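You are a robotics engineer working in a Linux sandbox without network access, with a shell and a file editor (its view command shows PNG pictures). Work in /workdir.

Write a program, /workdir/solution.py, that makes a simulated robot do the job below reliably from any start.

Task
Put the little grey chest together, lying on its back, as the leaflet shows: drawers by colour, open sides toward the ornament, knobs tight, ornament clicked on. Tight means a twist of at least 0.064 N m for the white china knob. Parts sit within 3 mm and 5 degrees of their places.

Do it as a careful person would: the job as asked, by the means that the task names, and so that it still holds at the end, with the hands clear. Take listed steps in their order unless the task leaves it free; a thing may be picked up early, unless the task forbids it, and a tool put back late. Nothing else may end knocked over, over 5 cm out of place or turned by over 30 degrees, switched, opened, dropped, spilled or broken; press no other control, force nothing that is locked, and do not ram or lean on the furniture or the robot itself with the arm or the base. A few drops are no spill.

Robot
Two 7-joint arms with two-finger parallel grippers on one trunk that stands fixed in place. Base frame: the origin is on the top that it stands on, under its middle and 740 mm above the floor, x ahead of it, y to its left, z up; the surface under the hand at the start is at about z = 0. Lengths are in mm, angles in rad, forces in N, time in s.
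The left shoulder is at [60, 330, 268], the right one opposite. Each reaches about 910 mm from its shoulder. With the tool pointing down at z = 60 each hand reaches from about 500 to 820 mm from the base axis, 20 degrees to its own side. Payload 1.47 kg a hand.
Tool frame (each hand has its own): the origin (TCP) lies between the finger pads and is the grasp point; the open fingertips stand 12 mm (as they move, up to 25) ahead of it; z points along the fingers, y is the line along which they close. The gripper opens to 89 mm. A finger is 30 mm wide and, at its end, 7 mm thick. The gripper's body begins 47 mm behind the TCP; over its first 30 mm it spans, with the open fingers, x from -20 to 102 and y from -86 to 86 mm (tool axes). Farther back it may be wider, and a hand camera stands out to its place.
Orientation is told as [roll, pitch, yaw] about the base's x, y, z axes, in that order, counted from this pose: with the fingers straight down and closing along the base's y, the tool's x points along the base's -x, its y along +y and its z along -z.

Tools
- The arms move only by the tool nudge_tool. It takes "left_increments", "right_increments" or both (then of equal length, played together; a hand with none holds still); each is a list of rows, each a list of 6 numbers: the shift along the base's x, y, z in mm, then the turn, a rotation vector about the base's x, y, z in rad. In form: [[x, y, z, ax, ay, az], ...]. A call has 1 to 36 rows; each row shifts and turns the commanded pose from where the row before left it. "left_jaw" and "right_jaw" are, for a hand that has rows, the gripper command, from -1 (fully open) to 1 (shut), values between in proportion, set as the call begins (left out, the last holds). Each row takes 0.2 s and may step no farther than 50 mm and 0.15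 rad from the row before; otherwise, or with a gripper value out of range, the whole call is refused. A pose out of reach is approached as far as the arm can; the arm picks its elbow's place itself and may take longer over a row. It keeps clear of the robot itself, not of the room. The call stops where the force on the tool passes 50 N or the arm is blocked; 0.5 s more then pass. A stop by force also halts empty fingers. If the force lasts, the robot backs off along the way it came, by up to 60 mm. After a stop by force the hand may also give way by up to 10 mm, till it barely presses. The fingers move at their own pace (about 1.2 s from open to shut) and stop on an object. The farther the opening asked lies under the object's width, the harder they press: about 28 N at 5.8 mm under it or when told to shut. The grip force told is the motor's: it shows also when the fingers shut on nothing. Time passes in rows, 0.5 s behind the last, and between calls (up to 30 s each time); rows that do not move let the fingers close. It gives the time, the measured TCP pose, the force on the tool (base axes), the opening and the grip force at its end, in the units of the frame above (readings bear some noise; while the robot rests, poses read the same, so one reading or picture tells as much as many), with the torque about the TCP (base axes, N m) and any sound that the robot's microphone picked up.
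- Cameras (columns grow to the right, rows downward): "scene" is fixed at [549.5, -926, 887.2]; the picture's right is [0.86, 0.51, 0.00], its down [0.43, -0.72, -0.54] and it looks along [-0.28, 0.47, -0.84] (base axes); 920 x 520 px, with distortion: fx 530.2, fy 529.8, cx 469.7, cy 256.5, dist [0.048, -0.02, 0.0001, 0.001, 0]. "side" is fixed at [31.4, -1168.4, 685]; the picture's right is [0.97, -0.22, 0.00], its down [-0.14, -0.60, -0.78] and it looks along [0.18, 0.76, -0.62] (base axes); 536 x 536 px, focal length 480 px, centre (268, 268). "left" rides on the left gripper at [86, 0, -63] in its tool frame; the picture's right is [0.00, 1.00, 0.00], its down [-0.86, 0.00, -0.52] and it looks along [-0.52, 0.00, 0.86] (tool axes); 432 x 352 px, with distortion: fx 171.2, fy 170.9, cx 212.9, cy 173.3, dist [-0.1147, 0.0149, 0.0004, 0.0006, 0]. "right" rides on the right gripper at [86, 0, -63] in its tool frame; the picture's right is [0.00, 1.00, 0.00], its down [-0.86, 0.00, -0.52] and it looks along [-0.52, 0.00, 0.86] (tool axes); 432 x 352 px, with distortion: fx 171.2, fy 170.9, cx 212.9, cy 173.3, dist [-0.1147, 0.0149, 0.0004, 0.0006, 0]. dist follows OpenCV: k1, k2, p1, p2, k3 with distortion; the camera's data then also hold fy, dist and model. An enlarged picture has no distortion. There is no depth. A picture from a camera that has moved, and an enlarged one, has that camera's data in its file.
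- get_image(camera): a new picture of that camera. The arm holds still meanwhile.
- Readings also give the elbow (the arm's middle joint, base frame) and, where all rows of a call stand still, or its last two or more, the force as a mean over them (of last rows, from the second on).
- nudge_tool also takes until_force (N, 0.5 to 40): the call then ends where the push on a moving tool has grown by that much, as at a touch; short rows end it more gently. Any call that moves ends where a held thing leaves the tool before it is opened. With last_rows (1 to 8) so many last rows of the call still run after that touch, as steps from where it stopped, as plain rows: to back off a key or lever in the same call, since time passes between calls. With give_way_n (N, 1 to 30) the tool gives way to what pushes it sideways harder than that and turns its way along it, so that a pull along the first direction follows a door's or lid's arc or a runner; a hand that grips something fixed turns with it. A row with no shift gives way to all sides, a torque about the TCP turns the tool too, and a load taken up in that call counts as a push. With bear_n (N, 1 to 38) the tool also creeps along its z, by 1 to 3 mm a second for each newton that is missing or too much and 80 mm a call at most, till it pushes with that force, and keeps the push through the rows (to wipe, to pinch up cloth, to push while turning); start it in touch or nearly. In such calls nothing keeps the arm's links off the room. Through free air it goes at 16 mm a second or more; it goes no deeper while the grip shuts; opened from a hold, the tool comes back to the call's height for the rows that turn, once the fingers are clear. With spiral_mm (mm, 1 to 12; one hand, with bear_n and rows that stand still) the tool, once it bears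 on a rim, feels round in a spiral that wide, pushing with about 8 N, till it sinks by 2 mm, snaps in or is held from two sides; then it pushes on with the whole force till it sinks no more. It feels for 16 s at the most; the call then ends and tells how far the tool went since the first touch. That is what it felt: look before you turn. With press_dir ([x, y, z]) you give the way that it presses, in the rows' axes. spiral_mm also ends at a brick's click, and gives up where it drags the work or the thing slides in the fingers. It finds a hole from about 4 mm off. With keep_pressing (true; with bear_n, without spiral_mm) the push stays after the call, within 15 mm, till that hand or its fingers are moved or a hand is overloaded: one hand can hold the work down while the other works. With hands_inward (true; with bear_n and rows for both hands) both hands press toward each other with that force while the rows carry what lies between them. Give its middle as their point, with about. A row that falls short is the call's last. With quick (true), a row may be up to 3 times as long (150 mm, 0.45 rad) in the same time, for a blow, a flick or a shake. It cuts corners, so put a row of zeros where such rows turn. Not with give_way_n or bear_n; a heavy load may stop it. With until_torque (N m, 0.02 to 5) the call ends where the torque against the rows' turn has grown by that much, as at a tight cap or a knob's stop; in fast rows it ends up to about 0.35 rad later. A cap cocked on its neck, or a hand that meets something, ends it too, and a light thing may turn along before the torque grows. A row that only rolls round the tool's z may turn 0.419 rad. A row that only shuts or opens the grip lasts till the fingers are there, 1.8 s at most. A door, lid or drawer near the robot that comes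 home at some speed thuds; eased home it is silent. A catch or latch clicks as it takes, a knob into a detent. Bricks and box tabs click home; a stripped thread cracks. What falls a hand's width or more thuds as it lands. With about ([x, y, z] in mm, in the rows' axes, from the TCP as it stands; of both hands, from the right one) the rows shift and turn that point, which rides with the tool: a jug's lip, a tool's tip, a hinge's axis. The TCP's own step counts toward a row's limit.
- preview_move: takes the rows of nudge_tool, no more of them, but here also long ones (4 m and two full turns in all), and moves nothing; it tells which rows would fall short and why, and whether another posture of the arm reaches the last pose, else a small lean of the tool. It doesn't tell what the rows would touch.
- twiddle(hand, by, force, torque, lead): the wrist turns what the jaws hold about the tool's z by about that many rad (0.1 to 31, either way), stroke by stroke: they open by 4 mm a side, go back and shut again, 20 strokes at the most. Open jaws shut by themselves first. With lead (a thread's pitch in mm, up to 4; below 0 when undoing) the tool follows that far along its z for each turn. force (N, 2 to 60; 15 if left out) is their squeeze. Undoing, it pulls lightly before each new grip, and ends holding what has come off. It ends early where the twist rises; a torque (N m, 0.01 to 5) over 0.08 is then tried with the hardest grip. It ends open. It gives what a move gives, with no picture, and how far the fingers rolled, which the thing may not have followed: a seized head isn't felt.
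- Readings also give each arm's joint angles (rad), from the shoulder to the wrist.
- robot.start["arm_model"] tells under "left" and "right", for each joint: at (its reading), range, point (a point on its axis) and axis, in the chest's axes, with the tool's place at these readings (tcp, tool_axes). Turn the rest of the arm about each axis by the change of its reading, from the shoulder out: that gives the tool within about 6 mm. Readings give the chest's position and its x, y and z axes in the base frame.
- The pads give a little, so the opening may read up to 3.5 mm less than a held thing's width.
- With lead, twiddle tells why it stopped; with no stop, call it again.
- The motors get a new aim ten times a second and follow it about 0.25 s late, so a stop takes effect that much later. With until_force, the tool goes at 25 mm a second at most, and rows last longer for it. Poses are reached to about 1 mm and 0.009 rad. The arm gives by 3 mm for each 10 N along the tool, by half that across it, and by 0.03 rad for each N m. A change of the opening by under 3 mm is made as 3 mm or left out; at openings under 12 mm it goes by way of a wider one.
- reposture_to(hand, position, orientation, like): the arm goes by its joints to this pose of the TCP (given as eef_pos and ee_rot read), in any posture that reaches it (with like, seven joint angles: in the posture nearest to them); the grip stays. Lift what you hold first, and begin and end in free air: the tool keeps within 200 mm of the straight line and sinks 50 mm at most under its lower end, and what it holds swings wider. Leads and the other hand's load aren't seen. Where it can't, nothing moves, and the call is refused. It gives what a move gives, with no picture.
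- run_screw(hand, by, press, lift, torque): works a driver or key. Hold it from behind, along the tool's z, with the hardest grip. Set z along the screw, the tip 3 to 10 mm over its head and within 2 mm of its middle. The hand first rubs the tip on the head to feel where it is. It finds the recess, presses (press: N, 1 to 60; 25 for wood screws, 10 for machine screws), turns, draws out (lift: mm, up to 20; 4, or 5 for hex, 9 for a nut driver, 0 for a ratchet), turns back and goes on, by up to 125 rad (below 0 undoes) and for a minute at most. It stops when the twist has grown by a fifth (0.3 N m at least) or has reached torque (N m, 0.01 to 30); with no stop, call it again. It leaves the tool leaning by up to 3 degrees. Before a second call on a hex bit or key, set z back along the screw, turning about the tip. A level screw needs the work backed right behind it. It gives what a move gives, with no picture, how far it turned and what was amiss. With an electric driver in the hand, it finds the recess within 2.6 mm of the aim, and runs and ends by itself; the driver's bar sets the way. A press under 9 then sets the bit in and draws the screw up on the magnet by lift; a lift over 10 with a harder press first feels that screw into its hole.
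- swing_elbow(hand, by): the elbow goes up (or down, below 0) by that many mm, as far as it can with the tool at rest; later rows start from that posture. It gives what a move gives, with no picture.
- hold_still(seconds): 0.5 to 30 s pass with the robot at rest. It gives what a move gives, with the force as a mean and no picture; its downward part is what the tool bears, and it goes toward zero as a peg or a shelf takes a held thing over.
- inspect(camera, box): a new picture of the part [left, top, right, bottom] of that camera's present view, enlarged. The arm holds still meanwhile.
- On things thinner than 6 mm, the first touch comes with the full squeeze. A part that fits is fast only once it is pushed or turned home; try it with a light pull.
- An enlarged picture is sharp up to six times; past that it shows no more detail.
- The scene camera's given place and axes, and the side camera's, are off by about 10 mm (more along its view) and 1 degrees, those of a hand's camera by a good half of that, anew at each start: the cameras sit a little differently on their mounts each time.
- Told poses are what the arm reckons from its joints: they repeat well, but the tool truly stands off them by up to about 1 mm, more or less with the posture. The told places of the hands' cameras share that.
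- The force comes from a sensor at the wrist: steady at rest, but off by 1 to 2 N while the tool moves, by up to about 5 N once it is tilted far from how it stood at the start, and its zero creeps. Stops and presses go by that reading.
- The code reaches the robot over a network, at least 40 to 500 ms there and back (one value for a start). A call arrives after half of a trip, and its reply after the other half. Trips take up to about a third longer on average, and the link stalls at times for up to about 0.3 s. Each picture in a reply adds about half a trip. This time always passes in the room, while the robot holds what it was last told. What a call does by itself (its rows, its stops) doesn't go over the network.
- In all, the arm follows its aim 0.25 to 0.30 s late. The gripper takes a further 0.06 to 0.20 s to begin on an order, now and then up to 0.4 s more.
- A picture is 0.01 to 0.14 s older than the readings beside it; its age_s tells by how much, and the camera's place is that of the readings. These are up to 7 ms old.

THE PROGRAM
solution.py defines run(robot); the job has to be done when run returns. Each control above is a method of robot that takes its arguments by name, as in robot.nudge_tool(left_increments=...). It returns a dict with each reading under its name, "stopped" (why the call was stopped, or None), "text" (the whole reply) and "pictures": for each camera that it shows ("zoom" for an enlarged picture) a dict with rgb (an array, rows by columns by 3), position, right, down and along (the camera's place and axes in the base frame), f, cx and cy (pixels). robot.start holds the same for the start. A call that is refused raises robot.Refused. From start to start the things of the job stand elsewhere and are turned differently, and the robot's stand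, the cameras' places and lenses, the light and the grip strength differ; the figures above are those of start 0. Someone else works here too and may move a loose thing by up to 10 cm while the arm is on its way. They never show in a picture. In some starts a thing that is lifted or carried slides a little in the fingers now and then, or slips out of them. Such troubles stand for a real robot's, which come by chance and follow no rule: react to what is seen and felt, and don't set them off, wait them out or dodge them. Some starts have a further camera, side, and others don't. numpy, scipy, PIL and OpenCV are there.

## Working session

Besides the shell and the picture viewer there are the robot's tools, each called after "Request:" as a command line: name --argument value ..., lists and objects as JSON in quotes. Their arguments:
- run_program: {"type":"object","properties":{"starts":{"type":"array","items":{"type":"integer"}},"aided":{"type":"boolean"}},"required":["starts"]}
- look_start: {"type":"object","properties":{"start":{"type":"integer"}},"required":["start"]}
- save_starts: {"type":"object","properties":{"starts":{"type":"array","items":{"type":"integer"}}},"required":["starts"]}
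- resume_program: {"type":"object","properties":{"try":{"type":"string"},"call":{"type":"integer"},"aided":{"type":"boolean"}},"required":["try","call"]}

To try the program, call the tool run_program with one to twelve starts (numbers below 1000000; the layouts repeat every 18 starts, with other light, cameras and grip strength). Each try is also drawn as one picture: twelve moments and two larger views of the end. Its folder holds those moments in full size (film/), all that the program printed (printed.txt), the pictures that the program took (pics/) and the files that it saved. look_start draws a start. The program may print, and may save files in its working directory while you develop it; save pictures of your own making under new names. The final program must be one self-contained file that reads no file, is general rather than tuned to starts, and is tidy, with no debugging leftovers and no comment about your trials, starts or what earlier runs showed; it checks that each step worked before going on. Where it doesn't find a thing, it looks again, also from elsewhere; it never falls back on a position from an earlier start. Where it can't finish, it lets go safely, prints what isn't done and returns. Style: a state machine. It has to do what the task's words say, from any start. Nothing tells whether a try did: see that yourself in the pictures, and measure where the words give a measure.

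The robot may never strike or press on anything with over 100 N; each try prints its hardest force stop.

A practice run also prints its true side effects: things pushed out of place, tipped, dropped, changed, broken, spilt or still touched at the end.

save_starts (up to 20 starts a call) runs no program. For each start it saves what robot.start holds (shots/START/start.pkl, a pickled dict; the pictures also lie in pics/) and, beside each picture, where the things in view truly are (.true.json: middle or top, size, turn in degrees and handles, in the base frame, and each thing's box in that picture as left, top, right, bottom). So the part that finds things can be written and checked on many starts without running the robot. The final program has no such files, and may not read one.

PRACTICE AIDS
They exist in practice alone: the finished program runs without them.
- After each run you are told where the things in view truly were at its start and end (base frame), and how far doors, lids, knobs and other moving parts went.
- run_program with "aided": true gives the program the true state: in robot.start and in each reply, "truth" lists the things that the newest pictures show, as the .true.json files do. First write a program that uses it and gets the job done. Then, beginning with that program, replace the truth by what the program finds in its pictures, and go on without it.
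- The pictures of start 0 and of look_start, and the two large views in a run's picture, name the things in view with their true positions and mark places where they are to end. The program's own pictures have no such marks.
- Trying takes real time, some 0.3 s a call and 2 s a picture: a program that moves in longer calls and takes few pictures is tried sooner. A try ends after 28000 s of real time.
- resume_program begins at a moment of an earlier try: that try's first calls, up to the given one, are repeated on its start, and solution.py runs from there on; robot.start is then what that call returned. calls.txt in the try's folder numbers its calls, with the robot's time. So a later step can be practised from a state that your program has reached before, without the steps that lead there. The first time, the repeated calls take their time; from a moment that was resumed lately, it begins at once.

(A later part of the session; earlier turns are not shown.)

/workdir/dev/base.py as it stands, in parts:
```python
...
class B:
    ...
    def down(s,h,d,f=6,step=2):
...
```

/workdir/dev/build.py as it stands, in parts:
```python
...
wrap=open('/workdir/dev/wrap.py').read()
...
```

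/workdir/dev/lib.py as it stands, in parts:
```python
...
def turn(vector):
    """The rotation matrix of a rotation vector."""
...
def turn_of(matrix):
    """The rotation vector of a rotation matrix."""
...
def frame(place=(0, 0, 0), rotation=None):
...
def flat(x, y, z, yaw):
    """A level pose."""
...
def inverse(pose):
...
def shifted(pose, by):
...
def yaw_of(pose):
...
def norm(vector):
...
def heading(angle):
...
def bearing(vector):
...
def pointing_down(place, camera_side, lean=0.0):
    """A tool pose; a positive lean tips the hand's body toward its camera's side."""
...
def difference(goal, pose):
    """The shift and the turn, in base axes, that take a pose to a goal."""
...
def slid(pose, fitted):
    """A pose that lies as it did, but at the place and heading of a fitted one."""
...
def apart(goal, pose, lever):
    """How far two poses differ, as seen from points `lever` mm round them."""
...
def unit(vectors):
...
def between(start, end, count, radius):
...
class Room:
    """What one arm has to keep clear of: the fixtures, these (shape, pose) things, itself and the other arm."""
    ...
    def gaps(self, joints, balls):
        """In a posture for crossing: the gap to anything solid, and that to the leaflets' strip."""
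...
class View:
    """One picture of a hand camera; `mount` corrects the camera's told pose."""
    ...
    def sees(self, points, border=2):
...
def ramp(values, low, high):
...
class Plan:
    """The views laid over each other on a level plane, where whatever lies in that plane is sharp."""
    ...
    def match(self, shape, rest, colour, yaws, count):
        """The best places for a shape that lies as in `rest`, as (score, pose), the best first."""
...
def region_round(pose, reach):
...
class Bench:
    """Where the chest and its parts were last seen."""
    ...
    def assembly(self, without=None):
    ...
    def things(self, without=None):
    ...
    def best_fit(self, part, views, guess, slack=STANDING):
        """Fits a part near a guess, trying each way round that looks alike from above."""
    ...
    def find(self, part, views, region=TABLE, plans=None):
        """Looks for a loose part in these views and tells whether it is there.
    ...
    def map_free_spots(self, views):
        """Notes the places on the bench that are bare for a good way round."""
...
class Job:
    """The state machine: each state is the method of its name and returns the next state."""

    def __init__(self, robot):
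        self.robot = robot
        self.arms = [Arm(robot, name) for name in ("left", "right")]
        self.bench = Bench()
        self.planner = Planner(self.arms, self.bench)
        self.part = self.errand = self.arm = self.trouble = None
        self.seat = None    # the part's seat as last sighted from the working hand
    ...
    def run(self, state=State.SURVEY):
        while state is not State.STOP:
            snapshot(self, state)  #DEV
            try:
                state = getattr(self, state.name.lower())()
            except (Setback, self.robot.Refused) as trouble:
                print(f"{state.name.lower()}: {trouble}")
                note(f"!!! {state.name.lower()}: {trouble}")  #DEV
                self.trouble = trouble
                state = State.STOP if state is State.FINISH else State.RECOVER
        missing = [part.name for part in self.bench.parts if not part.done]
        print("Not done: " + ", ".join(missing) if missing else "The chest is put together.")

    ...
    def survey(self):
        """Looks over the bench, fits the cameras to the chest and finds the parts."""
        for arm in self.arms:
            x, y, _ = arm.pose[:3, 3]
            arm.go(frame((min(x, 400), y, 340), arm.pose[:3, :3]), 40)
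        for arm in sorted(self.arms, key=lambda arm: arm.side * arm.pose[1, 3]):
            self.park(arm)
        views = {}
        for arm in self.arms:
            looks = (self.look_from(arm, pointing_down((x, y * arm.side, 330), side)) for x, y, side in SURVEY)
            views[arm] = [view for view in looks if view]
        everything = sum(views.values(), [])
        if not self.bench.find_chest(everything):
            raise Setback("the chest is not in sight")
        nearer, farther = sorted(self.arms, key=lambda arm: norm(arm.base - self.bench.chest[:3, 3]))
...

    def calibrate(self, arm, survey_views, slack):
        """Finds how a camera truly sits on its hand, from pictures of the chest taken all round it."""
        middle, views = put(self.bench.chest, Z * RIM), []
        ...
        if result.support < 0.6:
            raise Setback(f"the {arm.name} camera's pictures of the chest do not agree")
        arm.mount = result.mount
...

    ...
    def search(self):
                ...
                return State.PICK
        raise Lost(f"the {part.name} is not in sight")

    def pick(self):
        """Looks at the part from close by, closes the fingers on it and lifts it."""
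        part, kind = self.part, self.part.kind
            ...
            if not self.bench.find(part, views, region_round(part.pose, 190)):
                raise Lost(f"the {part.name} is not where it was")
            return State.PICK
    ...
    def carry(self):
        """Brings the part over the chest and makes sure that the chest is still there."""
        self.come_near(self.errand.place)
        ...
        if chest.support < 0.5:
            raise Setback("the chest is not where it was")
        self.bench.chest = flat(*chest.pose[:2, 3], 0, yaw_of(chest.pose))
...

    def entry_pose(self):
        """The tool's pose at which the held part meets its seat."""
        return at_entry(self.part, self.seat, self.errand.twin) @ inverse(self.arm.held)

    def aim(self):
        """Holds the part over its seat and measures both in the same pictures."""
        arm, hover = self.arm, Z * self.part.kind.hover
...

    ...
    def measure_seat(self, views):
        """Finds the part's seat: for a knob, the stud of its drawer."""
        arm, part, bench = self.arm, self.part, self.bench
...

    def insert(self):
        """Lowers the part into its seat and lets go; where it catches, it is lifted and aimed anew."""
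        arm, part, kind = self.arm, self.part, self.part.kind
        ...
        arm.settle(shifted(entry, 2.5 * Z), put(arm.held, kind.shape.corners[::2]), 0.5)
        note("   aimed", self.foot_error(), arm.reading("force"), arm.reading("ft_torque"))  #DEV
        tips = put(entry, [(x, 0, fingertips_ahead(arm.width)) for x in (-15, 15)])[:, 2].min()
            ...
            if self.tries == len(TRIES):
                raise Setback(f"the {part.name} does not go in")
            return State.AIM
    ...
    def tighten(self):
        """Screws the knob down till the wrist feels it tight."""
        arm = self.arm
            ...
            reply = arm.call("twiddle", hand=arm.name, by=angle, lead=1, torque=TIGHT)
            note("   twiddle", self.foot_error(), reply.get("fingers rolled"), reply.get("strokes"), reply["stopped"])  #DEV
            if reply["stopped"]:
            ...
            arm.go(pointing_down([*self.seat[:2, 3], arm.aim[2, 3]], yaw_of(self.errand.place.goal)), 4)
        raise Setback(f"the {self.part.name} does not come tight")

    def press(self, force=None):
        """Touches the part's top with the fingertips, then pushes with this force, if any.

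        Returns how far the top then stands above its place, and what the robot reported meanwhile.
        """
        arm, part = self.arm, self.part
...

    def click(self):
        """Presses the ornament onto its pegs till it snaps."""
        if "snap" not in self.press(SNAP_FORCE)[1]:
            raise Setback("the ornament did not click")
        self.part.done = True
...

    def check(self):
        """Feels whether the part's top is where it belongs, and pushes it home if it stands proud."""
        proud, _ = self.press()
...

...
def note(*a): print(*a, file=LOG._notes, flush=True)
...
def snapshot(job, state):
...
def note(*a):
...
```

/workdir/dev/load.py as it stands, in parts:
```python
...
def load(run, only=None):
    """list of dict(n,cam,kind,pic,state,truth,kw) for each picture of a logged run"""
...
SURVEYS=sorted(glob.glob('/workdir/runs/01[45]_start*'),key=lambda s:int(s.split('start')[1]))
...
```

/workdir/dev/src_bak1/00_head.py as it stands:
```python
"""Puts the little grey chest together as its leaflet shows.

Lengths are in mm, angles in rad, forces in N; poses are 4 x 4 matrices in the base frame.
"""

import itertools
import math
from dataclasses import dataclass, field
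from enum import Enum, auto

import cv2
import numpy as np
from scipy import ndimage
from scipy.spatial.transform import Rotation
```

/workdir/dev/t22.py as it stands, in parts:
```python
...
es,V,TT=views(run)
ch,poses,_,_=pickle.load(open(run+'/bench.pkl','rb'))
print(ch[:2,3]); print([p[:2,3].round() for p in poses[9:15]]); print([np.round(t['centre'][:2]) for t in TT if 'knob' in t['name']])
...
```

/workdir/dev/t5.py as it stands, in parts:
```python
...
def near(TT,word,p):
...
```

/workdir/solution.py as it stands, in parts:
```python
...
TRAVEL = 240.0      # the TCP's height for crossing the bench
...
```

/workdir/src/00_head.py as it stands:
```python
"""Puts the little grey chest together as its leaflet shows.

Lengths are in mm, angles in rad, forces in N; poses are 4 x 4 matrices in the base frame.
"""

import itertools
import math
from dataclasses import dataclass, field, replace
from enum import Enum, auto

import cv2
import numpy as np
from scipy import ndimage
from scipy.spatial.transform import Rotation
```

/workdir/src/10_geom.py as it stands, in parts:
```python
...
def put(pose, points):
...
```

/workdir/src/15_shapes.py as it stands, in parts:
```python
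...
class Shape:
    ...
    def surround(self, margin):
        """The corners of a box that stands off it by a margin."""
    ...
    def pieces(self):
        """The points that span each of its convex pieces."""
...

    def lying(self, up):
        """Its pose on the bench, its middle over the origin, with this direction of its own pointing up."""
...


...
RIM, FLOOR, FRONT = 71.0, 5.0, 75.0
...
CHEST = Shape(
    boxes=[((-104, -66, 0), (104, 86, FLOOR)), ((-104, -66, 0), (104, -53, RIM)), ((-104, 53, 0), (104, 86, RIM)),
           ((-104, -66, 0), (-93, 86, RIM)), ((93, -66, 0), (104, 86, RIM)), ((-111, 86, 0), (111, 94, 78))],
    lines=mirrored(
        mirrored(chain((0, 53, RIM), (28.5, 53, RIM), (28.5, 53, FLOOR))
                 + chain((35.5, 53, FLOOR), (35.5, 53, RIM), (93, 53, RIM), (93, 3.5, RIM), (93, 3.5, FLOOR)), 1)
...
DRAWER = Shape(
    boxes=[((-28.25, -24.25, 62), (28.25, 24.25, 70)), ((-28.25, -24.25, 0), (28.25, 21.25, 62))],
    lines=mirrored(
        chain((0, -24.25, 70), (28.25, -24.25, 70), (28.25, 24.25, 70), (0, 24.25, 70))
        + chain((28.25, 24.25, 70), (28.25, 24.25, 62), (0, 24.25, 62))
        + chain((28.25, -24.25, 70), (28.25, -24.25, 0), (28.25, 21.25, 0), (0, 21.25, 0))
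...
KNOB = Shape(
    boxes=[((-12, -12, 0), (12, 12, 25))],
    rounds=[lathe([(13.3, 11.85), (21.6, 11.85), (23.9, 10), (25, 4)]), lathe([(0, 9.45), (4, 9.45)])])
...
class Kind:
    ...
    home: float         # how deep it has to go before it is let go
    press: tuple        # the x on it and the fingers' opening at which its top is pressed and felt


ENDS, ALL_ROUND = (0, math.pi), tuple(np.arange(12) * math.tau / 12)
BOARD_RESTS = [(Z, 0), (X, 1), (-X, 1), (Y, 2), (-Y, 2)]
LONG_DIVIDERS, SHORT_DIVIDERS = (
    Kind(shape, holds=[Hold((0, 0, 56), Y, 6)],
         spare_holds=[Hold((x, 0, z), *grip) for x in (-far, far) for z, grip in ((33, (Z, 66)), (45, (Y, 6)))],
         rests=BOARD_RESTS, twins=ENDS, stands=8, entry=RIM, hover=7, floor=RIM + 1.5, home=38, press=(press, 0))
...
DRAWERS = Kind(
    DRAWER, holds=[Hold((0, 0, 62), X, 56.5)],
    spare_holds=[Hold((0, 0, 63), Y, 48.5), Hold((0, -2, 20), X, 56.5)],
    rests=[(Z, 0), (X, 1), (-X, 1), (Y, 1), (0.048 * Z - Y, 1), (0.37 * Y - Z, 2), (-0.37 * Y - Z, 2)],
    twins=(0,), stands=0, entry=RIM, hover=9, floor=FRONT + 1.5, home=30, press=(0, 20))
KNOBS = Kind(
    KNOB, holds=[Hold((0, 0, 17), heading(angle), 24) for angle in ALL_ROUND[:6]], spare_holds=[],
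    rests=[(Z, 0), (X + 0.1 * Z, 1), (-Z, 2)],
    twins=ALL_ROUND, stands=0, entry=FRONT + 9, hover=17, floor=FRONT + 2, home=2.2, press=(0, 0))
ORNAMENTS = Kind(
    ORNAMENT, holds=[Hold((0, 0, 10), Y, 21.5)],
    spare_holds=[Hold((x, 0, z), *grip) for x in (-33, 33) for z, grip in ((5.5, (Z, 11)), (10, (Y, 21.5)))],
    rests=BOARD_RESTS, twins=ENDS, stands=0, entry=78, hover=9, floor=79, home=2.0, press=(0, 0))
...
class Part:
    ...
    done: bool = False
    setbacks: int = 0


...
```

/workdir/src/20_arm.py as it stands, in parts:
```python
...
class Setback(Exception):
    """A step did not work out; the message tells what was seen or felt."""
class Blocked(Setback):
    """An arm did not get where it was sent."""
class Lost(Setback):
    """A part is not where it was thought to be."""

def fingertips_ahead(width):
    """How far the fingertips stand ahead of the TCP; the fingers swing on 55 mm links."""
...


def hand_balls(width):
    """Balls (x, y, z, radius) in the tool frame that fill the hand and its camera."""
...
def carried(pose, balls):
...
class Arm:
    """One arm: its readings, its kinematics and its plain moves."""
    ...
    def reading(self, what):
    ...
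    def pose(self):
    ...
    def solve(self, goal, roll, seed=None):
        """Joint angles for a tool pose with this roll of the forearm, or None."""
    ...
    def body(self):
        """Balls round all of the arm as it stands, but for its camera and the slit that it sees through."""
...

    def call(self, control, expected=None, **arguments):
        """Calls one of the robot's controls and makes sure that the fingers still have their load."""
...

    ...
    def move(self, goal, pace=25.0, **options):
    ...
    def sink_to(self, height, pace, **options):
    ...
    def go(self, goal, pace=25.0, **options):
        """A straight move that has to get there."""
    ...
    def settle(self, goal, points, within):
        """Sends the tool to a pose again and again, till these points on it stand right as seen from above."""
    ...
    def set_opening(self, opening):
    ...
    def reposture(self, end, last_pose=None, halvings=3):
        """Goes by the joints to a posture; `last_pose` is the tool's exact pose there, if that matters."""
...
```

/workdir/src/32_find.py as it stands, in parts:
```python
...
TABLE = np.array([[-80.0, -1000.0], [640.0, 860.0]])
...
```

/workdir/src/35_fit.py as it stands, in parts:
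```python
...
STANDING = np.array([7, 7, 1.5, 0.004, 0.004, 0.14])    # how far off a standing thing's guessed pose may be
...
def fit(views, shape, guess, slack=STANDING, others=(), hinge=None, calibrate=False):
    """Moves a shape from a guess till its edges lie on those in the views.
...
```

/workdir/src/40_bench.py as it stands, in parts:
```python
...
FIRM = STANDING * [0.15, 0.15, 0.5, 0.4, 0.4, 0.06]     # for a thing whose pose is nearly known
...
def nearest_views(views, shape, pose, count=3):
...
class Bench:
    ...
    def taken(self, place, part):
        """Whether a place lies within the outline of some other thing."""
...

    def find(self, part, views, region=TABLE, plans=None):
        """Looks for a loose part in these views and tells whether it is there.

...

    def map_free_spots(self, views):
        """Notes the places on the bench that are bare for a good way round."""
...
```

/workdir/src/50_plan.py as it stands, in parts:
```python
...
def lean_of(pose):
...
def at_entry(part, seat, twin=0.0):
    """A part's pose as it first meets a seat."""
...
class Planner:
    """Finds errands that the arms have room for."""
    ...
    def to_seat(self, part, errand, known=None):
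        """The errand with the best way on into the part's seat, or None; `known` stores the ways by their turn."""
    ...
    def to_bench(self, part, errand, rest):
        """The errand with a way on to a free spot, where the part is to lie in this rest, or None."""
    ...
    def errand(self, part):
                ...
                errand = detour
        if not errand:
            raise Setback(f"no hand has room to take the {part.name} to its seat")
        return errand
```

```bash
cd /workdir && cat > src/55_crew.py <<'E'


# ---------------------------------------------------------------- looking and crossing

# From where a hand looks over its half of the bench: x, distance from the middle, side of its camera.
STATIONS = [(240, 580, math.pi), (380, 700, 0), (380, 380, 0), (380, 90, 0), (250, 130, math.pi)]


class Crew:
    """Both arms, with what they know of the bench: they take pictures and get about above it."""

    def __init__(self, robot):
        self.robot = robot
        self.arms = [Arm(robot, name) for name in ("left", "right")]
        self.bench = Bench()
        self.planner = Planner(self.arms, self.bench)

    def robot_balls(self):
        return np.vstack([arm.body() for arm in self.arms])

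    def look(self, arm, masked=()):
        """A picture of a hand's camera, in which the robot and these further balls are left out."""
        picture = self.robot.get_image(camera=arm.name)["pictures"][arm.name]
        arm.view = View(picture, arm.mount, np.vstack([self.robot_balls(), *masked]))
        return arm.view

    def look_closely(self, arm, points):
        """Enlarged pictures of the part of the last one that shows these points; two if it is tall."""
        size, views = arm.view.size, []
        pixels = np.clip(arm.view.pixels(points), 0, size)
        low, high = pixels.min(axis=0), pixels.max(axis=0)
        width, height = (high - low) / size
        count = 2 if height > max(0.5, 1.5 * width) else 1
        half = size / 2 * np.clip(max(width, height / count), 0.18, 0.8)
        for k in range(count):
            middle = np.clip(low + (high - low) * [0.5, (k + 0.5) / count], half, size - half)
            box = np.rint(np.r_[middle - half, middle + half]).astype(int).tolist()
            picture = self.robot.inspect(camera=arm.name, box=box)["pictures"]["zoom"]
            views.append(View(picture, arm.mount, self.robot_balls()))
        return views

    def look_from(self, arm, pose):
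        """A picture with the tool in this pose, or None if the arm has no room for that."""
        joints = next((joints for joints in (arm.solve(pose, roll) for roll in Arm.ROLLS[:3])
                       if joints is not None), None)
        room = self.planner.room(arm, self.bench.things(arm.load))
        if joints is None or (room.gaps(joints, hand_balls(89)) < 15).any():
            return None
        self.park(self.planner.other(arm))
        try:
            self.cross(arm, joints, pose)
        except Blocked:
            return None
        return self.look(arm, carried(arm.pose, arm.load_balls()))

    def look_round(self, arm, place, sides):
        """Pictures of a place from close above, with the camera on these sides of it as seen from the arm's base."""
        toward = bearing(place - arm.base)
        for side in toward + np.array(sides):
            poses = (shifted(pointing_down(place, side, lean) @ frame(-Z * 135),
                             25 * heading(side) - back * heading(toward) + 20 * Z * (back > 0))
                     for lean, back in itertools.product((0, 0.3), (0, 70, 140, 210)))
            yield from itertools.islice(filter(None, (self.look_from(arm, pose) for pose in poses)), 1)

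    def stations(self, arm):
        return [pointing_down((x, y * arm.side, 330), side) for x, y, side in STATIONS]

    def sweep(self, last):
        """Ever more pictures of the bench, beginning near a pose, each time with the region that they cover."""
        stations = sorted(((arm, pose) for arm in self.arms for pose in self.stations(arm)),
                          key=lambda station: norm(station[1][:3, 3] - last[:3, 3]))
        views = []
        for some, region in ((stations[:2], region_round(last, 260)), (stations[2:4], region_round(last, 400)),
                             (sorted(stations[4:], key=lambda station: station[1][1, 3]), TABLE)):
            views += filter(None, [self.look_from(*station) for station in some])
            yield views, region

    def rise(self, arm):
        """Takes a hand back up the way it came down."""
        reach = arm.way_in
        if reach:
            sunk = put(inverse(reach.near), arm.pose[:3, 3])[2]
            if sunk > 5:
                arm.move(shifted(arm.aim, -sunk * reach.near[:3, 2]), 14)
            if norm(reach.high[:3, 3] - arm.pose[:3, 3]) > 20:
                arm.move(frame(reach.high[:3, 3], arm.aim[:3, :3]))
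        arm.way_in = None

    def cross(self, arm, joints, goal=None):
        """Brings an arm to a posture high above the bench."""
        self.rise(arm)
        other = self.planner.other(arm)
        room = Room(arm, other, other.joints, self.bench.things(arm.load))
        balls = np.vstack([hand_balls(arm.width), arm.load_balls()])
        for passed in range(3):
            for way in itertools.islice(room.ways(joints, balls), passed, passed + 1):
                with suppress(self.robot.Refused):
                    for posture in way:
                        arm.reposture(posture, goal if posture is joints else None)
                    return
        raise Blocked(f"the {arm.name} arm finds no way across")

    def park(self, arm):
        if abs(arm.joints - self.planner.parked[arm]).max() > 0.3:
            self.cross(arm, self.planner.parked[arm])

    @contextmanager
    def following(self, reach):
        """Notes a reach as failed if the arm is blocked meanwhile."""
        try:
            yield
        except Blocked:
            self.planner.failed.append(reach)
            raise

    def come_near(self, reach):
        """Brings a hand down to where it stands off from a pose."""
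        arm = reach.arm
        self.park(self.planner.other(arm))
        with self.following(reach):
            self.cross(arm, reach.joints, reach.high)
            rows = [difference(b, a).tolist() for a, b in ((arm.aim, reach.near), (reach.near, reach.goal))]
            if self.robot.preview_move(**{f"{arm.name}_increments": rows}).get(f"{arm.name} hand would fall short"):
                raise Blocked(f"the {arm.name} arm cannot go down from this posture")
            arm.way_in = reach
            left = reach.high[:3, 3] - reach.near[:3, 3]
            if norm(left) > 70:
                arm.go(shifted(reach.near, 40 * unit(left)))
            if norm(left) > 15:
                arm.go(reach.near, 10, until_force=15)
E
cat > src/60_job.py <<'E'


# ---------------------------------------------------------------- the job

# By how much the aim is shifted, in the seat's axes, at each try to enter it.
TRIES = [(0, 0), (0, 0), (0, 0.8), (0, -0.8), (0.9, 0), (-0.9, 0), (0.7, 0.7), (-0.7, -0.7), (0.7, -0.7), (-0.7, 0.7)]
TIGHT = 0.12        # N m, well over the 0.064 that is asked
THREAD = 1.0        # the pitch of the knobs' studs
PATIENCE = 12       # setbacks with one part before the job is given up


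class State(Enum):
    SURVEY = auto()
    NEXT = auto()
    PICK = auto()
    CARRY = auto()
    AIM = auto()
    INSERT = auto()
    TIGHTEN = auto()
    CLICK = auto()
    CHECK = auto()
    SET_ASIDE = auto()
    RECOVER = auto()
    FIND_PART = auto()
    FIND_CHEST = auto()
    REROUTE = auto()
    PULL_OUT = auto()
    FINISH = auto()
    STOP = auto()


class Job(Crew):
    """The state machine: each state is the method of its name and returns the next state."""

    def __init__(self, robot):
        super().__init__(robot)
        self.part = self.errand = self.arm = None
        self.seat = None        # the part's seat as last sighted from the working hand
        self.tries = 0          # to enter that seat
        self.setbacks = []      # with this part, each with the state in which it came

    def run(self, state=State.SURVEY):
        while state is not State.STOP:
            snapshot(self, state)  #DEV
            try:
                state = getattr(self, state.name.lower())()
            except (Setback, self.robot.Refused) as trouble:
                print(f"{state.name}: {trouble}")
                note(f"!!! {state.name}: {trouble}")  #DEV
                self.setbacks.append((state, type(trouble)))
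                state = State.RECOVER
        missing = [part.name for part in self.bench.parts if not part.done]
        print("Not done: " + ", ".join(missing) if missing else "The chest is put together.")

    # ---- getting to know the bench

    def survey(self):
        """Looks over the bench, fits the cameras to the chest and finds the parts."""
        for arm in self.arms:
            x, y, _ = arm.pose[:3, 3]
            arm.move(frame((min(x, 400), y, 340), arm.pose[:3, :3]), 40)
        for arm in sorted(self.arms, key=lambda arm: arm.side * arm.pose[1, 3]):
            self.park(arm)
        views = {arm: list(filter(None, [self.look_from(arm, pose) for pose in self.stations(arm)]))
                 for arm in self.arms}
        everything = sum(views.values(), [])
        if not self.bench.find_chest(everything):
            raise Setback("the chest is not in sight")
        nearer, farther = sorted(self.arms, key=lambda arm: norm(arm.base - self.bench.chest[:3, 3]))
        self.calibrate(nearer, views[nearer], STANDING * [1, 1, 0.3, 0.3, 0.3, 1])
        self.calibrate(farther, views[farther], np.array([0.6, 0.6, 0.5, 0.002, 0.002, 0.003]))
        plans = {}
        for part in self.bench.parts:
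            self.bench.find(part, everything, plans=plans)
        self.bench.map_free_spots(everything)
        return State.NEXT

    def calibrate(self, arm, survey_views, slack):
        """Finds how a camera truly sits on its hand, from pictures of the chest taken all round it."""
        views = list(self.look_round(arm, put(self.bench.chest, Z * RIM), (0, 1.5, 3.0, -1.5)))
        views += [view for view in survey_views if view.sees(put(self.bench.chest, CHEST.corners)).sum() >= 6]
        result = fit(views, CHEST, self.bench.chest, slack, calibrate=True)
        note("   mount", arm.name, len(views), round(result.support, 2), result.mount[:3, 3].round(2), (1e3 * turn_of(result.mount[:3, :3])).round(1), result.pose[:3, 3].round(2))  #DEV
        if result.support < 0.6:
            raise Setback(f"the {arm.name} camera's pictures of the chest do not agree")
        arm.mount = result.mount
        self.bench.chest = slid(self.bench.chest, result.pose)
        for view in survey_views:
            view.mount = arm.mount

    def next(self):
        """Turns to the leaflet's next part."""
        self.part = next((part for part in self.bench.parts if not part.done), None)
        self.tries, self.setbacks = 0, []
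        return State.PICK if self.part else State.FINISH

    # ---- taking a part

    def pick(self):
        """Looks at the part from close by, closes the fingers on it and lifts it."""
        part, shape = self.part, self.part.kind.shape
        if part.pose is None:
            return State.FIND_PART
        errand = self.errand = self.planner.errand(part)
        arm = self.arm = errand.pick.arm
        note("   errand", arm.name, errand.pick.joints.round(2), round(errand.pick.merit), round(errand.place.merit), errand.aside is not None, part.pose[:3, 3].round())  #DEV
        self.rise(arm)
        arm.set_opening(errand.hold.opening)
        self.come_near(errand.pick)
        planned, views = part.pose, [self.look(arm)]
        seen = self.bench.best_fit(part, views, planned, STANDING * [1, 1, 0.3, 1, 1, 1])
        note("   seen", round(seen.support, 2), seen.count, difference(seen.pose, planned).round(3))  #DEV
        if seen.support > 0.7:
            part.pose = seen.pose
        elif not self.bench.find(part, views, region_round(planned, 190), self.bench.supplied(part, planned)):
            raise Lost(f"the {part.name} is not where it was")
        views += self.look_closely(arm, put(part.pose, shape.surround(10)))
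        part.pose = slid(part.pose, fit(views, shape, part.pose, FIRM, self.bench.things(part)).pose)
        part.pose = part.kind.nearest_twin(part.pose, planned)
        if apart(part.pose, planned, 60) > 18:
            raise Setback(f"the {part.name} lies otherwise than it did")
        with self.following(errand.pick):
            arm.go(part.pose @ errand.grip @ frame(-Z * 32), 12, until_force=15)
            self.grasp(part.pose @ errand.grip)
        self.rise(arm)
        return State.CARRY if errand.aside is None else State.SET_ASIDE

    def grasp(self, goal):
        """Goes the last bit to a pose and closes the fingers on the part."""
        arm, part, hold = self.arm, self.part, self.errand.hold
        arm.go(goal, 4, until_force=6)
        arm.set_opening(0)
        note("   grip", arm.width, (inverse(goal) @ arm.pose)[:3, 3].round(2), arm.reading("force"))  #DEV
        if abs(arm.width - hold.width) > 3:
            width = arm.width
            arm.set_opening(hold.opening if width > 2 else 0)
            raise Lost(f"the fingers closed to {width:.0f} mm, not on the {part.name}")
        held = inverse(self.errand.grip)
        arm.held = shifted(held, (put(inverse(arm.pose) @ part.pose, hold.centre) - put(held, hold.centre)) * [1, 0, 1])
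        arm.load, arm.gripped = part, arm.width

    def set_aside(self):
        """Puts the part down on a free spot, to be taken again."""
        arm, errand = self.arm, self.errand
        self.come_near(errand.place)
        self.measure_grip([self.look(arm)], 6)
        goal = errand.aside @ inverse(arm.held)
        if arm.move(shifted(goal, 10 * Z), 6, until_force=8):
            arm.move(shifted(goal, -3 * Z), 0.7, until_force=4)
        note("   aside", (inverse(goal) @ arm.pose)[:3, 3].round(2), arm.reading("force"), errand.aside[:3, 3].round())  #DEV
        self.part.pose, arm.load = errand.aside, None
        arm.set_opening(errand.hold.opening)
        return State.PICK

    # ---- putting it in

    def carry(self):
        """Brings the part over the chest and makes sure that the chest is still there."""
        self.come_near(self.errand.place)
        self.sight_chest([self.look(self.arm)], STANDING * [1, 1, 0.5, 0.5, 0.5, 0.4])
        self.seat = self.bench.chest @ self.part.seat
        return State.AIM

    def sight_chest(self, views, slack):
        """Fits the chest with what is in it to these views, and returns its pose as they show it."""
        bench, held = self.bench, (self.part.kind.shape, self.arm.pose @ self.arm.held)
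        chest = fit(views, bench.assembly(), bench.chest, slack, [held] + bench.loose(self.part))
        note("   chest", round(chest.support, 2), chest.count, difference(chest.pose, bench.chest).round(3))  #DEV
        doubted_before = any(trouble is ChestLost for _, trouble in self.setbacks)
        if chest.support < (0.45 if doubted_before else 0.62):
            raise ChestLost("the chest is not where it was")
        bench.chest = slid(bench.chest, chest.pose)
        return chest.pose

    def entry_pose(self):
        """The tool's pose at which the held part meets its seat."""
        return at_entry(self.part, self.seat, self.errand.twin) @ inverse(self.arm.held)

    def aim(self):
        """Holds the part over its seat and measures both in the same pictures."""
        arm, kind = self.arm, self.part.kind
        for _ in range(3):
            known = self.measure_grip([self.look(arm)], 6)
            if lean_of(self.entry_pose()) > 0.3:
                raise Setback(f"the {self.part.name} has swung round in the fingers")
            arm.go(shifted(self.entry_pose(), Z * (kind.hover + 6 * (not known))), 12, until_force=10)
            views = [self.look(arm)]
            mouth = put(self.seat, kind.shape.corners) * [1, 1, 0] + Z * kind.entry
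            views += self.look_closely(arm, np.vstack([put(arm.pose @ arm.held, kind.shape.surround(14)), mouth]))
            known = self.measure_grip(views, 3)
            self.measure_seat(views)
            if known and apart(shifted(self.entry_pose(), Z * kind.hover), arm.pose, 70) < 4:
                return State.INSERT
        raise Setback(f"the {self.part.name} cannot be made out in the fingers")

    def measure_grip(self, views, slide):
        """Finds how the part sits in the fingers, where it may have slid by about so many mm; tells whether it did."""
        arm, shape = self.arm, self.part.kind.shape
        pads = arm.pose @ frame(Z * (fingertips_ahead(arm.width) - 6))
        firm = fit(views, shape, arm.pose @ arm.held, np.array([2.1, 2.1, 0.3, 0.001, 0.002, 0.004]), hinge=pads)
        slack = np.array([slide, 0.5, slide, 0.001, min(0.04, shape.high[0] / 500), 0.004])
        loose = max((fit(views, shape, pads @ frame(rotation=turn(Y * swing)) @ inverse(pads) @ firm.pose, slack,
                         hinge=pads) for swing in (0, -0.1, 0.1)), key=lambda one: one.support)
        margin = -0.03 if apart(loose.pose, firm.pose, 60) > 2.2 or self.tries % 3 == 2 else 0.08
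        best = loose if loose.support > firm.support + margin else firm
        note("   held", "LOOSE" if best is loose else "firm", round(firm.support, 2), round(loose.support, 2), best.count, difference(inverse(arm.pose) @ firm.pose, inverse(self.errand.grip)).round(3), difference(inverse(arm.pose) @ loose.pose, inverse(self.errand.grip)).round(3))  #DEV
        if best.support > 0.35:
            arm.held = inverse(arm.pose) @ best.pose
        return best.support > 0.35

    def measure_seat(self, views):
        """Finds the part's seat: for a knob, the stud of its drawer."""
        arm, chest = self.arm, self.sight_chest(views, FIRM)
        seat = chest @ self.part.seat
        if self.part.kind is KNOBS:
            drawer = fit(views, DRAWER, seat @ frame(Z * (FLOOR - FRONT)), np.array([0.8, 0.8, 0.2, 0.001, 0.001, 0.015]),
                         [(KNOB, arm.pose @ arm.held), (self.bench.assembly(), chest)])
            note("   drawer", round(drawer.support, 2), drawer.count, difference(drawer.pose @ frame(Z * 70), seat).round(3))  #DEV
            seat[:3, 3] = put(drawer.pose, Z * (FRONT - FLOOR))
        self.seat = flat(*seat[:3, 3], yaw_of(seat))

    def insert(self):
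        """Lowers the part into its seat and lets go; where it catches, it is lifted and aimed anew."""
        arm, part, kind = self.arm, self.part, self.part.kind
        entry = shifted(self.entry_pose(), self.seat[:3, :2] @ TRIES[self.tries % len(TRIES)])
        top, free_torque = entry[2, 3], arm.reading("ft_torque")
        tips = put(entry, [(x, 0, fingertips_ahead(arm.width)) for x in (-15, 15)])[:, 2].min()
        way = min(tips - (self.seat[2, 3] - part.seat[2, 3]) - kind.floor, kind.entry - part.seat[2, 3] + 2)
        arm.settle(shifted(entry, 2.5 * Z), put(arm.held, kind.shape.corners[::2]), 0.5)
        note("   aimed", self.foot_error(), arm.reading("force"), arm.reading("ft_torque"))  #DEV
        entered = arm.sink_to(top - min(way, 4), 0.6, until_force=3)
        entered = entered and norm((arm.reading("ft_torque") - free_torque)[:2]) < 0.1
        note("   first", entered, self.foot_error(), arm.reading("force"), arm.reading("ft_torque"))  #DEV
        if entered and way > 4:
            arm.sink_to(top - way, 2, until_force=min(8, 280 / kind.shape.high[0]))
            note("   down", self.foot_error(), arm.reading("force"), arm.reading("ft_torque"), bool(arm.reply["stopped"]))  #DEV
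        if kind is KNOBS and top - arm.pose[2, 3] < kind.home:
            arm.rows([np.zeros(6)] * 2, bear_n=8, spiral_mm=3)
            note("   spiral", self.foot_error(), arm.reply["stopped"])  #DEV
        if top - arm.pose[2, 3] < kind.home or not (entered or kind is KNOBS):
            arm.sink_to(top + kind.hover, 5)
            self.tries += 1
            if self.tries % 7 == 0:
                raise Setback(f"the {part.name} does not go in")
            return State.AIM
        if arm.pose[2, 3] < top - way - 0.7:
            arm.sink_to(top - way, 2)
        part.seated, part.pose, arm.load = True, arm.pose @ arm.held, None
        if kind is not KNOBS:
            arm.set_opening(self.errand.hold.width + 10)
        return self.fastening()

    def foot_error(self):  #DEV
        e = inverse(at_entry(self.part, self.seat, self.errand.twin)) @ self.arm.pose @ self.arm.held  #DEV
        return np.r_[e[:3, 3], 1e3 * turn_of(e[:3, :3])].round(1)  #DEV
  #DEV
    def fastening(self):
        """The state that follows once the part has been let go in its seat."""
        return {KNOBS: State.TIGHTEN, ORNAMENTS: State.CLICK}.get(self.part.kind, State.CHECK)

    def tighten(self):
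        """Screws the knob down till the wrist feels it tight."""
        arm, slide = self.arm, self.arm.held[2, 3] - inverse(self.errand.grip)[2, 3]
        for angle in (2, 12, 12, 12, 12, 12):
            reply = arm.call("twiddle", hand=arm.name, by=angle, lead=THREAD, torque=TIGHT)
            note("   twiddle", self.foot_error(), reply.get("fingers rolled"), reply.get("strokes"), reply["stopped"])  #DEV
            if "rose to the torque" in (reply["stopped"] or ""):
                return State.CHECK
            height = max(arm.aim[2, 3] - slide, KNOBS.floor + fingertips_ahead(0))
            arm.go(pointing_down([*self.seat[:2, 3], height], yaw_of(self.errand.place.goal)), 4, until_force=15)
            arm.held, slide = inverse(self.errand.grip), 0
        raise Setback(f"the {self.part.name} does not come tight")

    def press(self, force=None):
        """Touches the part's top with the fingertips, then pushes with this force, if any.

        Returns how far the top stood above its place, and what the robot reported meanwhile.
        """
        arm, part = self.arm, self.part
        x, opening = part.kind.press
        level = part.seat[2, 3] + part.kind.shape.high[2] + fingertips_ahead(opening)
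        clear = max(put(part.pose, part.kind.shape.corners)[:, 2].max() + fingertips_ahead(0), level) + 6
        arm.sink_to(max(clear, arm.aim[2, 3]), 10)
        arm.go(pointing_down(put(self.seat, x * X) * [1, 1, 0] + clear * Z, yaw_of(arm.aim)), 10, until_force=15)
        arm.set_opening(opening)
        arm.sink_to(level - 6, 1.5, until_force=4)
        proud, report = arm.pose[2, 3] - level, arm.reply["text"]
        part.pose = self.seat @ flat(0, 0, max(proud, 0), self.errand.twin)
        if force:
            report += arm.rows([np.zeros(6)] * 10, bear_n=force)["text"]
        note("   press", force, round(proud, 2), round(arm.pose[2, 3] - level, 2), arm.reading("force"), [l for l in report.split("\n") if "heard" in l])  #DEV
        return proud, report

    def click(self):
        """Presses the ornament onto its pegs till it snaps."""
        if not any("snap" in self.press(force)[1] for force in (33, 38)):
            raise Setback("the ornament did not click")
        return State.CHECK

    def check(self):
        """Feels whether the part's top is where it belongs, and pushes it home if it stands proud."""
        part, proud = self.part, self.press()[0]
        if proud > 2 and part.kind is not KNOBS:
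            self.press(15)
            proud = self.press()[0]
        if proud > 2:
            raise Setback(f"the {part.name} stands {proud:.0f} mm too high")
        if proud < -4:
            part.seated = False
            raise Lost(f"the {part.name} is not in its seat")
        part.done = True
        return State.NEXT

    # ---- when something goes wrong

    def recover(self):
        """Chooses what to do about the last setback."""
        part, (state, trouble) = self.part, self.setbacks[-1]
        if state is State.FINISH:
            return State.STOP
        if len(self.setbacks) > (PATIENCE if part else 3):
            return State.FINISH
        if part is None:
            return State.SURVEY
        if issubclass(trouble, ChestLost):
            return State.FIND_CHEST
        if self.arm and self.arm.load:
            return State.REROUTE
        if part.seated:
            return State.PULL_OUT if state is not State.PULL_OUT else self.fastening()
        if issubclass(trouble, Lost) and state in (State.AIM, State.INSERT) and part.kind is not KNOBS:
            part.seated = True      # it may have dropped into its seat
            return self.fastening()
        return State.FIND_PART if issubclass(trouble, Lost) else State.PICK

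    def find_part(self):
        """Looks for the part round where it was last seen, then farther afield, and at last from close by."""
        part, bench = self.part, self.bench
        last, part.pose = bench.chest if part.pose is None else part.pose, None
        for views, region in self.sweep(last):
            if bench.find(part, views, region):
                found, close = part.pose, []
                note("   found", found[:3, 3].round(), found[2, :3].round(2))  #DEV
                arm = min(self.arms, key=lambda arm: abs(norm(arm.base - found[:3, 3]) - 350))
                for view in self.look_round(arm, put(found, part.kind.shape.middle), (0, 1.5)):
                    close += [view] + self.look_closely(arm, put(found, part.kind.shape.surround(30)))
                if not close or bench.find(part, close, region_round(found, 200)):
                    note("   found", part.pose[:3, 3].round(), part.pose[2, :3].round(2))  #DEV
                    return State.PICK
                part.pose = None
        raise Lost(f"the {part.name} is not in sight")

    def find_chest(self):
        """Looks for the chest round where it was last seen, then farther afield."""
        self.rise(self.arm)
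        if not any(self.bench.find_chest(*sight) for sight in self.sweep(self.bench.chest)):
            raise ChestLost("the chest is not in sight")
        return State.REROUTE

    def reroute(self):
        """Finds another way for the held part: to its seat, or to the bench to be taken anew."""
        part, errand, (state, _) = self.part, self.errand, self.setbacks[-1]
        if not self.arm.load:
            return State.PICK
        up = Z if errand.aside is None else errand.aside[2, :3]
        ways = [lambda: self.planner.to_seat(part, errand)] if errand.aside is None else []
        ways.insert(0 if state is State.INSERT or len(self.setbacks) % 3 == 0 else 1,
                    lambda: self.planner.to_bench(part, errand, part.kind.shape.lying(up)))
        self.errand = next(filter(None, (way() for way in ways)), errand)
        return State.CARRY if self.errand.aside is None else State.SET_ASIDE

    def pull_out(self):
        """Takes a part that has not gone home out of its seat again."""
        arm, part, kind = self.arm, self.part, self.part.kind
        if self.press()[0] < -4:
            part.seated = False
            raise Lost(f"the {part.name} is not in its seat")
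        goal = part.pose @ self.errand.grip
        arm.sink_to(arm.pose[2, 3] + 8, 4)
        arm.set_opening(self.errand.hold.width + 10)
        arm.go(shifted(goal, Z * (arm.aim[2, 3] - goal[2, 3])), 6, until_force=15)
        goal[2, 3] = max(goal[2, 3], kind.floor + fingertips_ahead(self.errand.hold.width))
        if kind is KNOBS:
            arm.go(goal, 4, until_force=6)
            for _ in range(2):
                if not arm.call("twiddle", hand=arm.name, by=-22, lead=-THREAD)["stopped"] is None:
                    break
            goal, part.pose = arm.aim, arm.aim @ inverse(self.errand.grip)
        self.grasp(goal)
        if not arm.sink_to(self.entry_pose()[2, 3] + kind.hover, 3, until_force=12):
            arm.load = None
            arm.set_opening(self.errand.hold.width + 10)
            raise Setback(f"the {part.name} holds fast")
        part.seated = False
        self.tries += 1
        return State.AIM

    def finish(self):
        """Puts down whatever is still held and takes the hands away."""
        arm, part = self.arm, self.part
        if arm and arm.load:
            with suppress(Setback, self.robot.Refused):
                self.errand = self.planner.to_bench(part, self.errand, part.kind.shape.lying(Z))
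                if self.errand:
                    self.set_aside()
        if arm and arm.load:
            arm.load = None
            arm.sink_to(0, 4, until_force=4)
            arm.set_opening(arm.width + 10)
            arm.sink_to(TRAVEL, 20)
        for arm in self.arms:
            self.park(arm)
        return State.STOP


def run(robot):
    Job(robot).run()
E
python - <<'E'
from dev.ed import *
sub('00_head.py','import math\n','import math\nfrom contextlib import contextmanager, suppress\n')
sub('15_shapes.py','''    def lying(self, up):''','''    def balls(self):
        """Balls (x, y, z, radius) that fill the box round it."""
        grid = [np.linspace(low, high, 2 + int((high - low) / 18)) for low, high in zip(self.low, self.high)]
        return np.array([(*point, 8) for point in itertools.product(*grid)])

    def lying(self, up):''',
'''top is pressed and felt

''','''top is pressed and felt

    def nearest_twin(self, pose, other):
        """Of the poses in which a part would look just as in this one, that nearest to another."""
        twins = [turn_of(pose[:3, :3].T @ other[:3, :3])[2]] if len(self.twins) > 2 else self.twins
        return min((pose @ flat(0, 0, 0, twin) for twin in twins), key=lambda twin: apart(twin, other, 100))

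''','    setbacks: int = 0\n','')
sub('20_arm.py','''def fingertips_ahead''','''class ChestLost(Setback):
    """The chest is not where it was thought to be."""


def fingertips_ahead''',
'''    def call(self, control''','''    def load_balls(self):
        """Balls in the tool frame that fill what the fingers hold."""
        return carried(self.held, self.load.kind.shape.balls()) if self.load else np.zeros((0, 4))

    def call(self, control''')
sub('50_plan.py','''        if not errand:
            raise Setback''','''        if not errand:
            self.failed.clear()
            raise Setback''')
E
grep -n "nearest_twin" -A4 src/15_shapes.py
```

```text
131:    def nearest_twin(self, pose, other):
132-        """Of the poses in which a part would look just as in this one, that nearest to another."""
133-        twins = [turn_of(pose[:3, :3].T @ other[:3, :3])[2]] if len(self.twins) > 2 else self.twins
134-        return min((pose @ flat(0, 0, 0, twin) for twin in twins), key=lambda twin: apart(twin, other, 100))
135-
```

```bash
cd /workdir && python - <<'E'
from dev.ed import *
between('40_bench.py','    def find(self, part','    def map_free_spots','''    def find(self, part, views, region, rests, plans=None):
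        """Looks in these views for a loose part that lies in one of these ways, and tells whether it is there.

        `plans` stores the views' plans by their height.
        """
        kind, shape, found, plans = part.kind, part.kind.shape, [], {} if plans is None else plans
        for rest in rests:
            top = round(put(rest, np.vstack(shape.pieces()[kind is DRAWERS:]))[:, 2].max() - 3 * (kind is KNOBS))
            plans[top] = plans.get(top) or Plan(views, top, region)
            yaws = [0] if kind is KNOBS and abs(rest[2, 2]) > 0.99 else np.arange(0, math.pi, 4 / shape.high[0])
            found += plans[top].match(shape, rest, part.colour, yaws, 14)
        found = [(score * ramp(-norm(pose[:3, 3] - self.chest[:3, 3]), -1500, -450), pose, put(pose, shape.middle))
                 for score, pose in found]
        found = sorted((one for one in found if one[0] > 0.4 and not self.taken(one[2], part)), key=lambda one: -one[0])
        while found:
            score, alike = found[0][0], [one for one in found if norm((one[2] - found[0][2])[:2]) < 28]
            found = [one for one in found if not any(one is other for other in alike)]
            fits = [self.best_fit(part, nearest_views(views, shape, pose), pose) for _, pose, _ in alike]
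            best = max(fits, key=lambda one: one.evidence)
            note("   find", part.name, [(round(a[0], 2), round(f.support, 2), f.count, f.pose[2, :3].round(1).tolist()) for a, f in zip(alike, fits)])  #DEV
            if best.support > max(0.3, 1.05 - score) and not self.taken(put(best.pose, shape.middle), part):
                part.pose = best.pose
                return True
        return False

''')
sub('15_shapes.py','''    def nearest_twin(self''','''    def all_rests(self):
        """Each pose in which it may lie: as it is supplied, and on the bare bench."""
        return [frame(Z * self.stands)] + [self.shape.lying(up) for up, _ in self.rests[not self.stands:]]

    def nearest_twin(self''')
sub('60_job.py','self.bench.find(part, everything, plans=plans)','self.bench.find(part, everything, TABLE, part.kind.all_rests()[:1], plans)',
'''        elif not self.bench.find(part, views, region_round(planned, 190), self.bench.supplied(part, planned)):
''','''        elif not self.bench.find(part, views, region_round(planned, 190),
                                 [shifted(planned, put(planned, shape.middle) * [-1, -1, 0])]):
''','bench.find(part, views, region):','bench.find(part, views, region, part.kind.all_rests()):',
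'bench.find(part, close, region_round(found, 200)):','bench.find(part, close, region_round(found, 200), part.kind.all_rests()):',
'''                if not arm.call("twiddle", hand=arm.name, by=-22, lead=-THREAD)["stopped"] is None:''','''                if arm.call("twiddle", hand=arm.name, by=-22, lead=-THREAD)["stopped"]:''')
E
python dev/build.py dev; cd dev; cat > t9.py <<'E'
from t5 import *
from util import _R
N=[]
lib.note=lambda *a: N.append(a)
for run in SURVEYS[int(sys.argv[1])::2]:
    es,V,TT=views(run); t=time.time()
    B=Bench(); B.find_chest(V); plans={}
    s=run[-2:]+' '; low={}
    for p in B.parts:
        if not B.find(p,V,TABLE,p.kind.all_rests()[:1],plans): s+=f'MISSING {p.name} '; continue
        a=N[-1][2][0]; k=p.name.split()[-1]; low[k]=min(low.get(k,(9,9)),(a[0],a[1]),key=sum)
        if p.kind is not ORNAMENTS:
            tt,d=near(TT,{'white':'knob','wood':'divider'}.get(p.colour,p.colour),p.pose)
            if d>6: s+=f'OFF {p.name} {d:.0f} '
            if p.kind is DRAWERS and abs(wrap(yaw_of(p.pose)-np.radians(tt['yaw'])))>.1: s+=f'YAW {p.name} '
    B.map_free_spots(V); s+=f'{low} t{time.time()-t:.0f}'
    pickle.dump((B.chest,[p.pose for p in B.parts],B.free_spots,es[0]['start']),open(run+'/bench.pkl','wb'))
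    print(s.replace('np.float64',''),flush=True)
E
export OMP_NUM_THREADS=1; (timeout 550 python t9.py 0 > /tmp/a0 2>&1 & timeout 550 python t9.py 1 > /tmp/a1 2>&1; wait); cat /tmp/a0 /tmp/a1
```

```text
1798 lines
18 {'divider': (0.65, 0.82), 'drawer': (0.78, 0.69), 'knob': (0.85, 0.54), 'ornament': (0.81, 0.91)} t32
20 {'divider': (0.52, 0.7), 'drawer': (0.69, 0.9), 'knob': (0.84, 0.57), 'ornament': (0.84, 0.95)} t30
22 {'divider': (0.63, 0.86), 'drawer': (0.76, 0.84), 'knob': (0.72, 0.65), 'ornament': (0.81, 0.99)} t29
24 {'divider': (0.66, 0.83), 'drawer': (0.67, 0.61), 'knob': (0.84, 0.65), 'ornament': (0.73, 0.83)} t31
26 {'divider': (0.46, 0.77), 'drawer': (0.72, 0.86), 'knob': (0.76, 0.45), 'ornament': (0.84, 0.96)} t28
28 {'divider': (0.52, 0.82), 'drawer': (0.74, 0.88), 'knob': (0.88, 0.55), 'ornament': (0.79, 0.94)} t32
30 OFF long divider 8 OFF right short divider 9 OFF left short divider 8 OFF blue drawer's knob 7 MISSING teal drawer's knob {'divider': (0.5, 0.67), 'drawer': (0.68, 0.87), 'knob': (0.55, 0.5), 'ornament': (0.5, 0.67)} t32
32 {'divider': (0.54, 0.85), 'drawer': (0.69, 0.89), 'knob': (0.76, 0.73), 'ornament': (0.71, 0.94)} t31
34 {'divider': (0.63, 0.8), 'drawer': (0.7, 0.86), 'knob': (0.72, 0.61), 'ornament': (0.83, 0.92)} t31
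19 {'divider': (0.59, 0.74), 'drawer': (0.71, 0.84), 'knob': (0.86, 0.52), 'ornament': (0.77, 0.87)} t32
21 {'divider': (0.63, 0.73), 'drawer': (0.73, 0.86), 'knob': (0.84, 0.57), 'ornament': (0.8, 0.92)} t30
23 {'divider': (0.61, 0.74), 'drawer': (0.74, 0.82), 'knob': (0.76, 0.66), 'ornament': (0.83, 0.95)} t29
25 {'divider': (0.57, 0.71), 'drawer': (0.68, 0.85), 'knob': (0.77, 0.58), 'ornament': (0.81, 0.97)} t31
27 {'divider': (0.6, 0.76), 'drawer': (0.69, 0.91), 'knob': (0.86, 0.63), 'ornament': (0.81, 0.97)} t29
29 {'divider': (0.59, 0.8), 'drawer': (0.7, 0.87), 'knob': (0.73, 0.62), 'ornament': (0.74, 0.88)} t32
31 {'divider': (0.57, 0.86), 'drawer': (0.76, 0.88), 'knob': (0.85, 0.66), 'ornament': (0.81, 0.93)} t31
33 {'divider': (0.63, 0.58), 'drawer': (0.72, 0.93), 'knob': (0.85, 0.56), 'ornament': (0.77, 0.9)} t31
35 {'divider': (0.55, 0.79), 'drawer': (0.77, 0.77), 'knob': (0.86, 0.62), 'ornament': (0.72, 0.9)} t31
```

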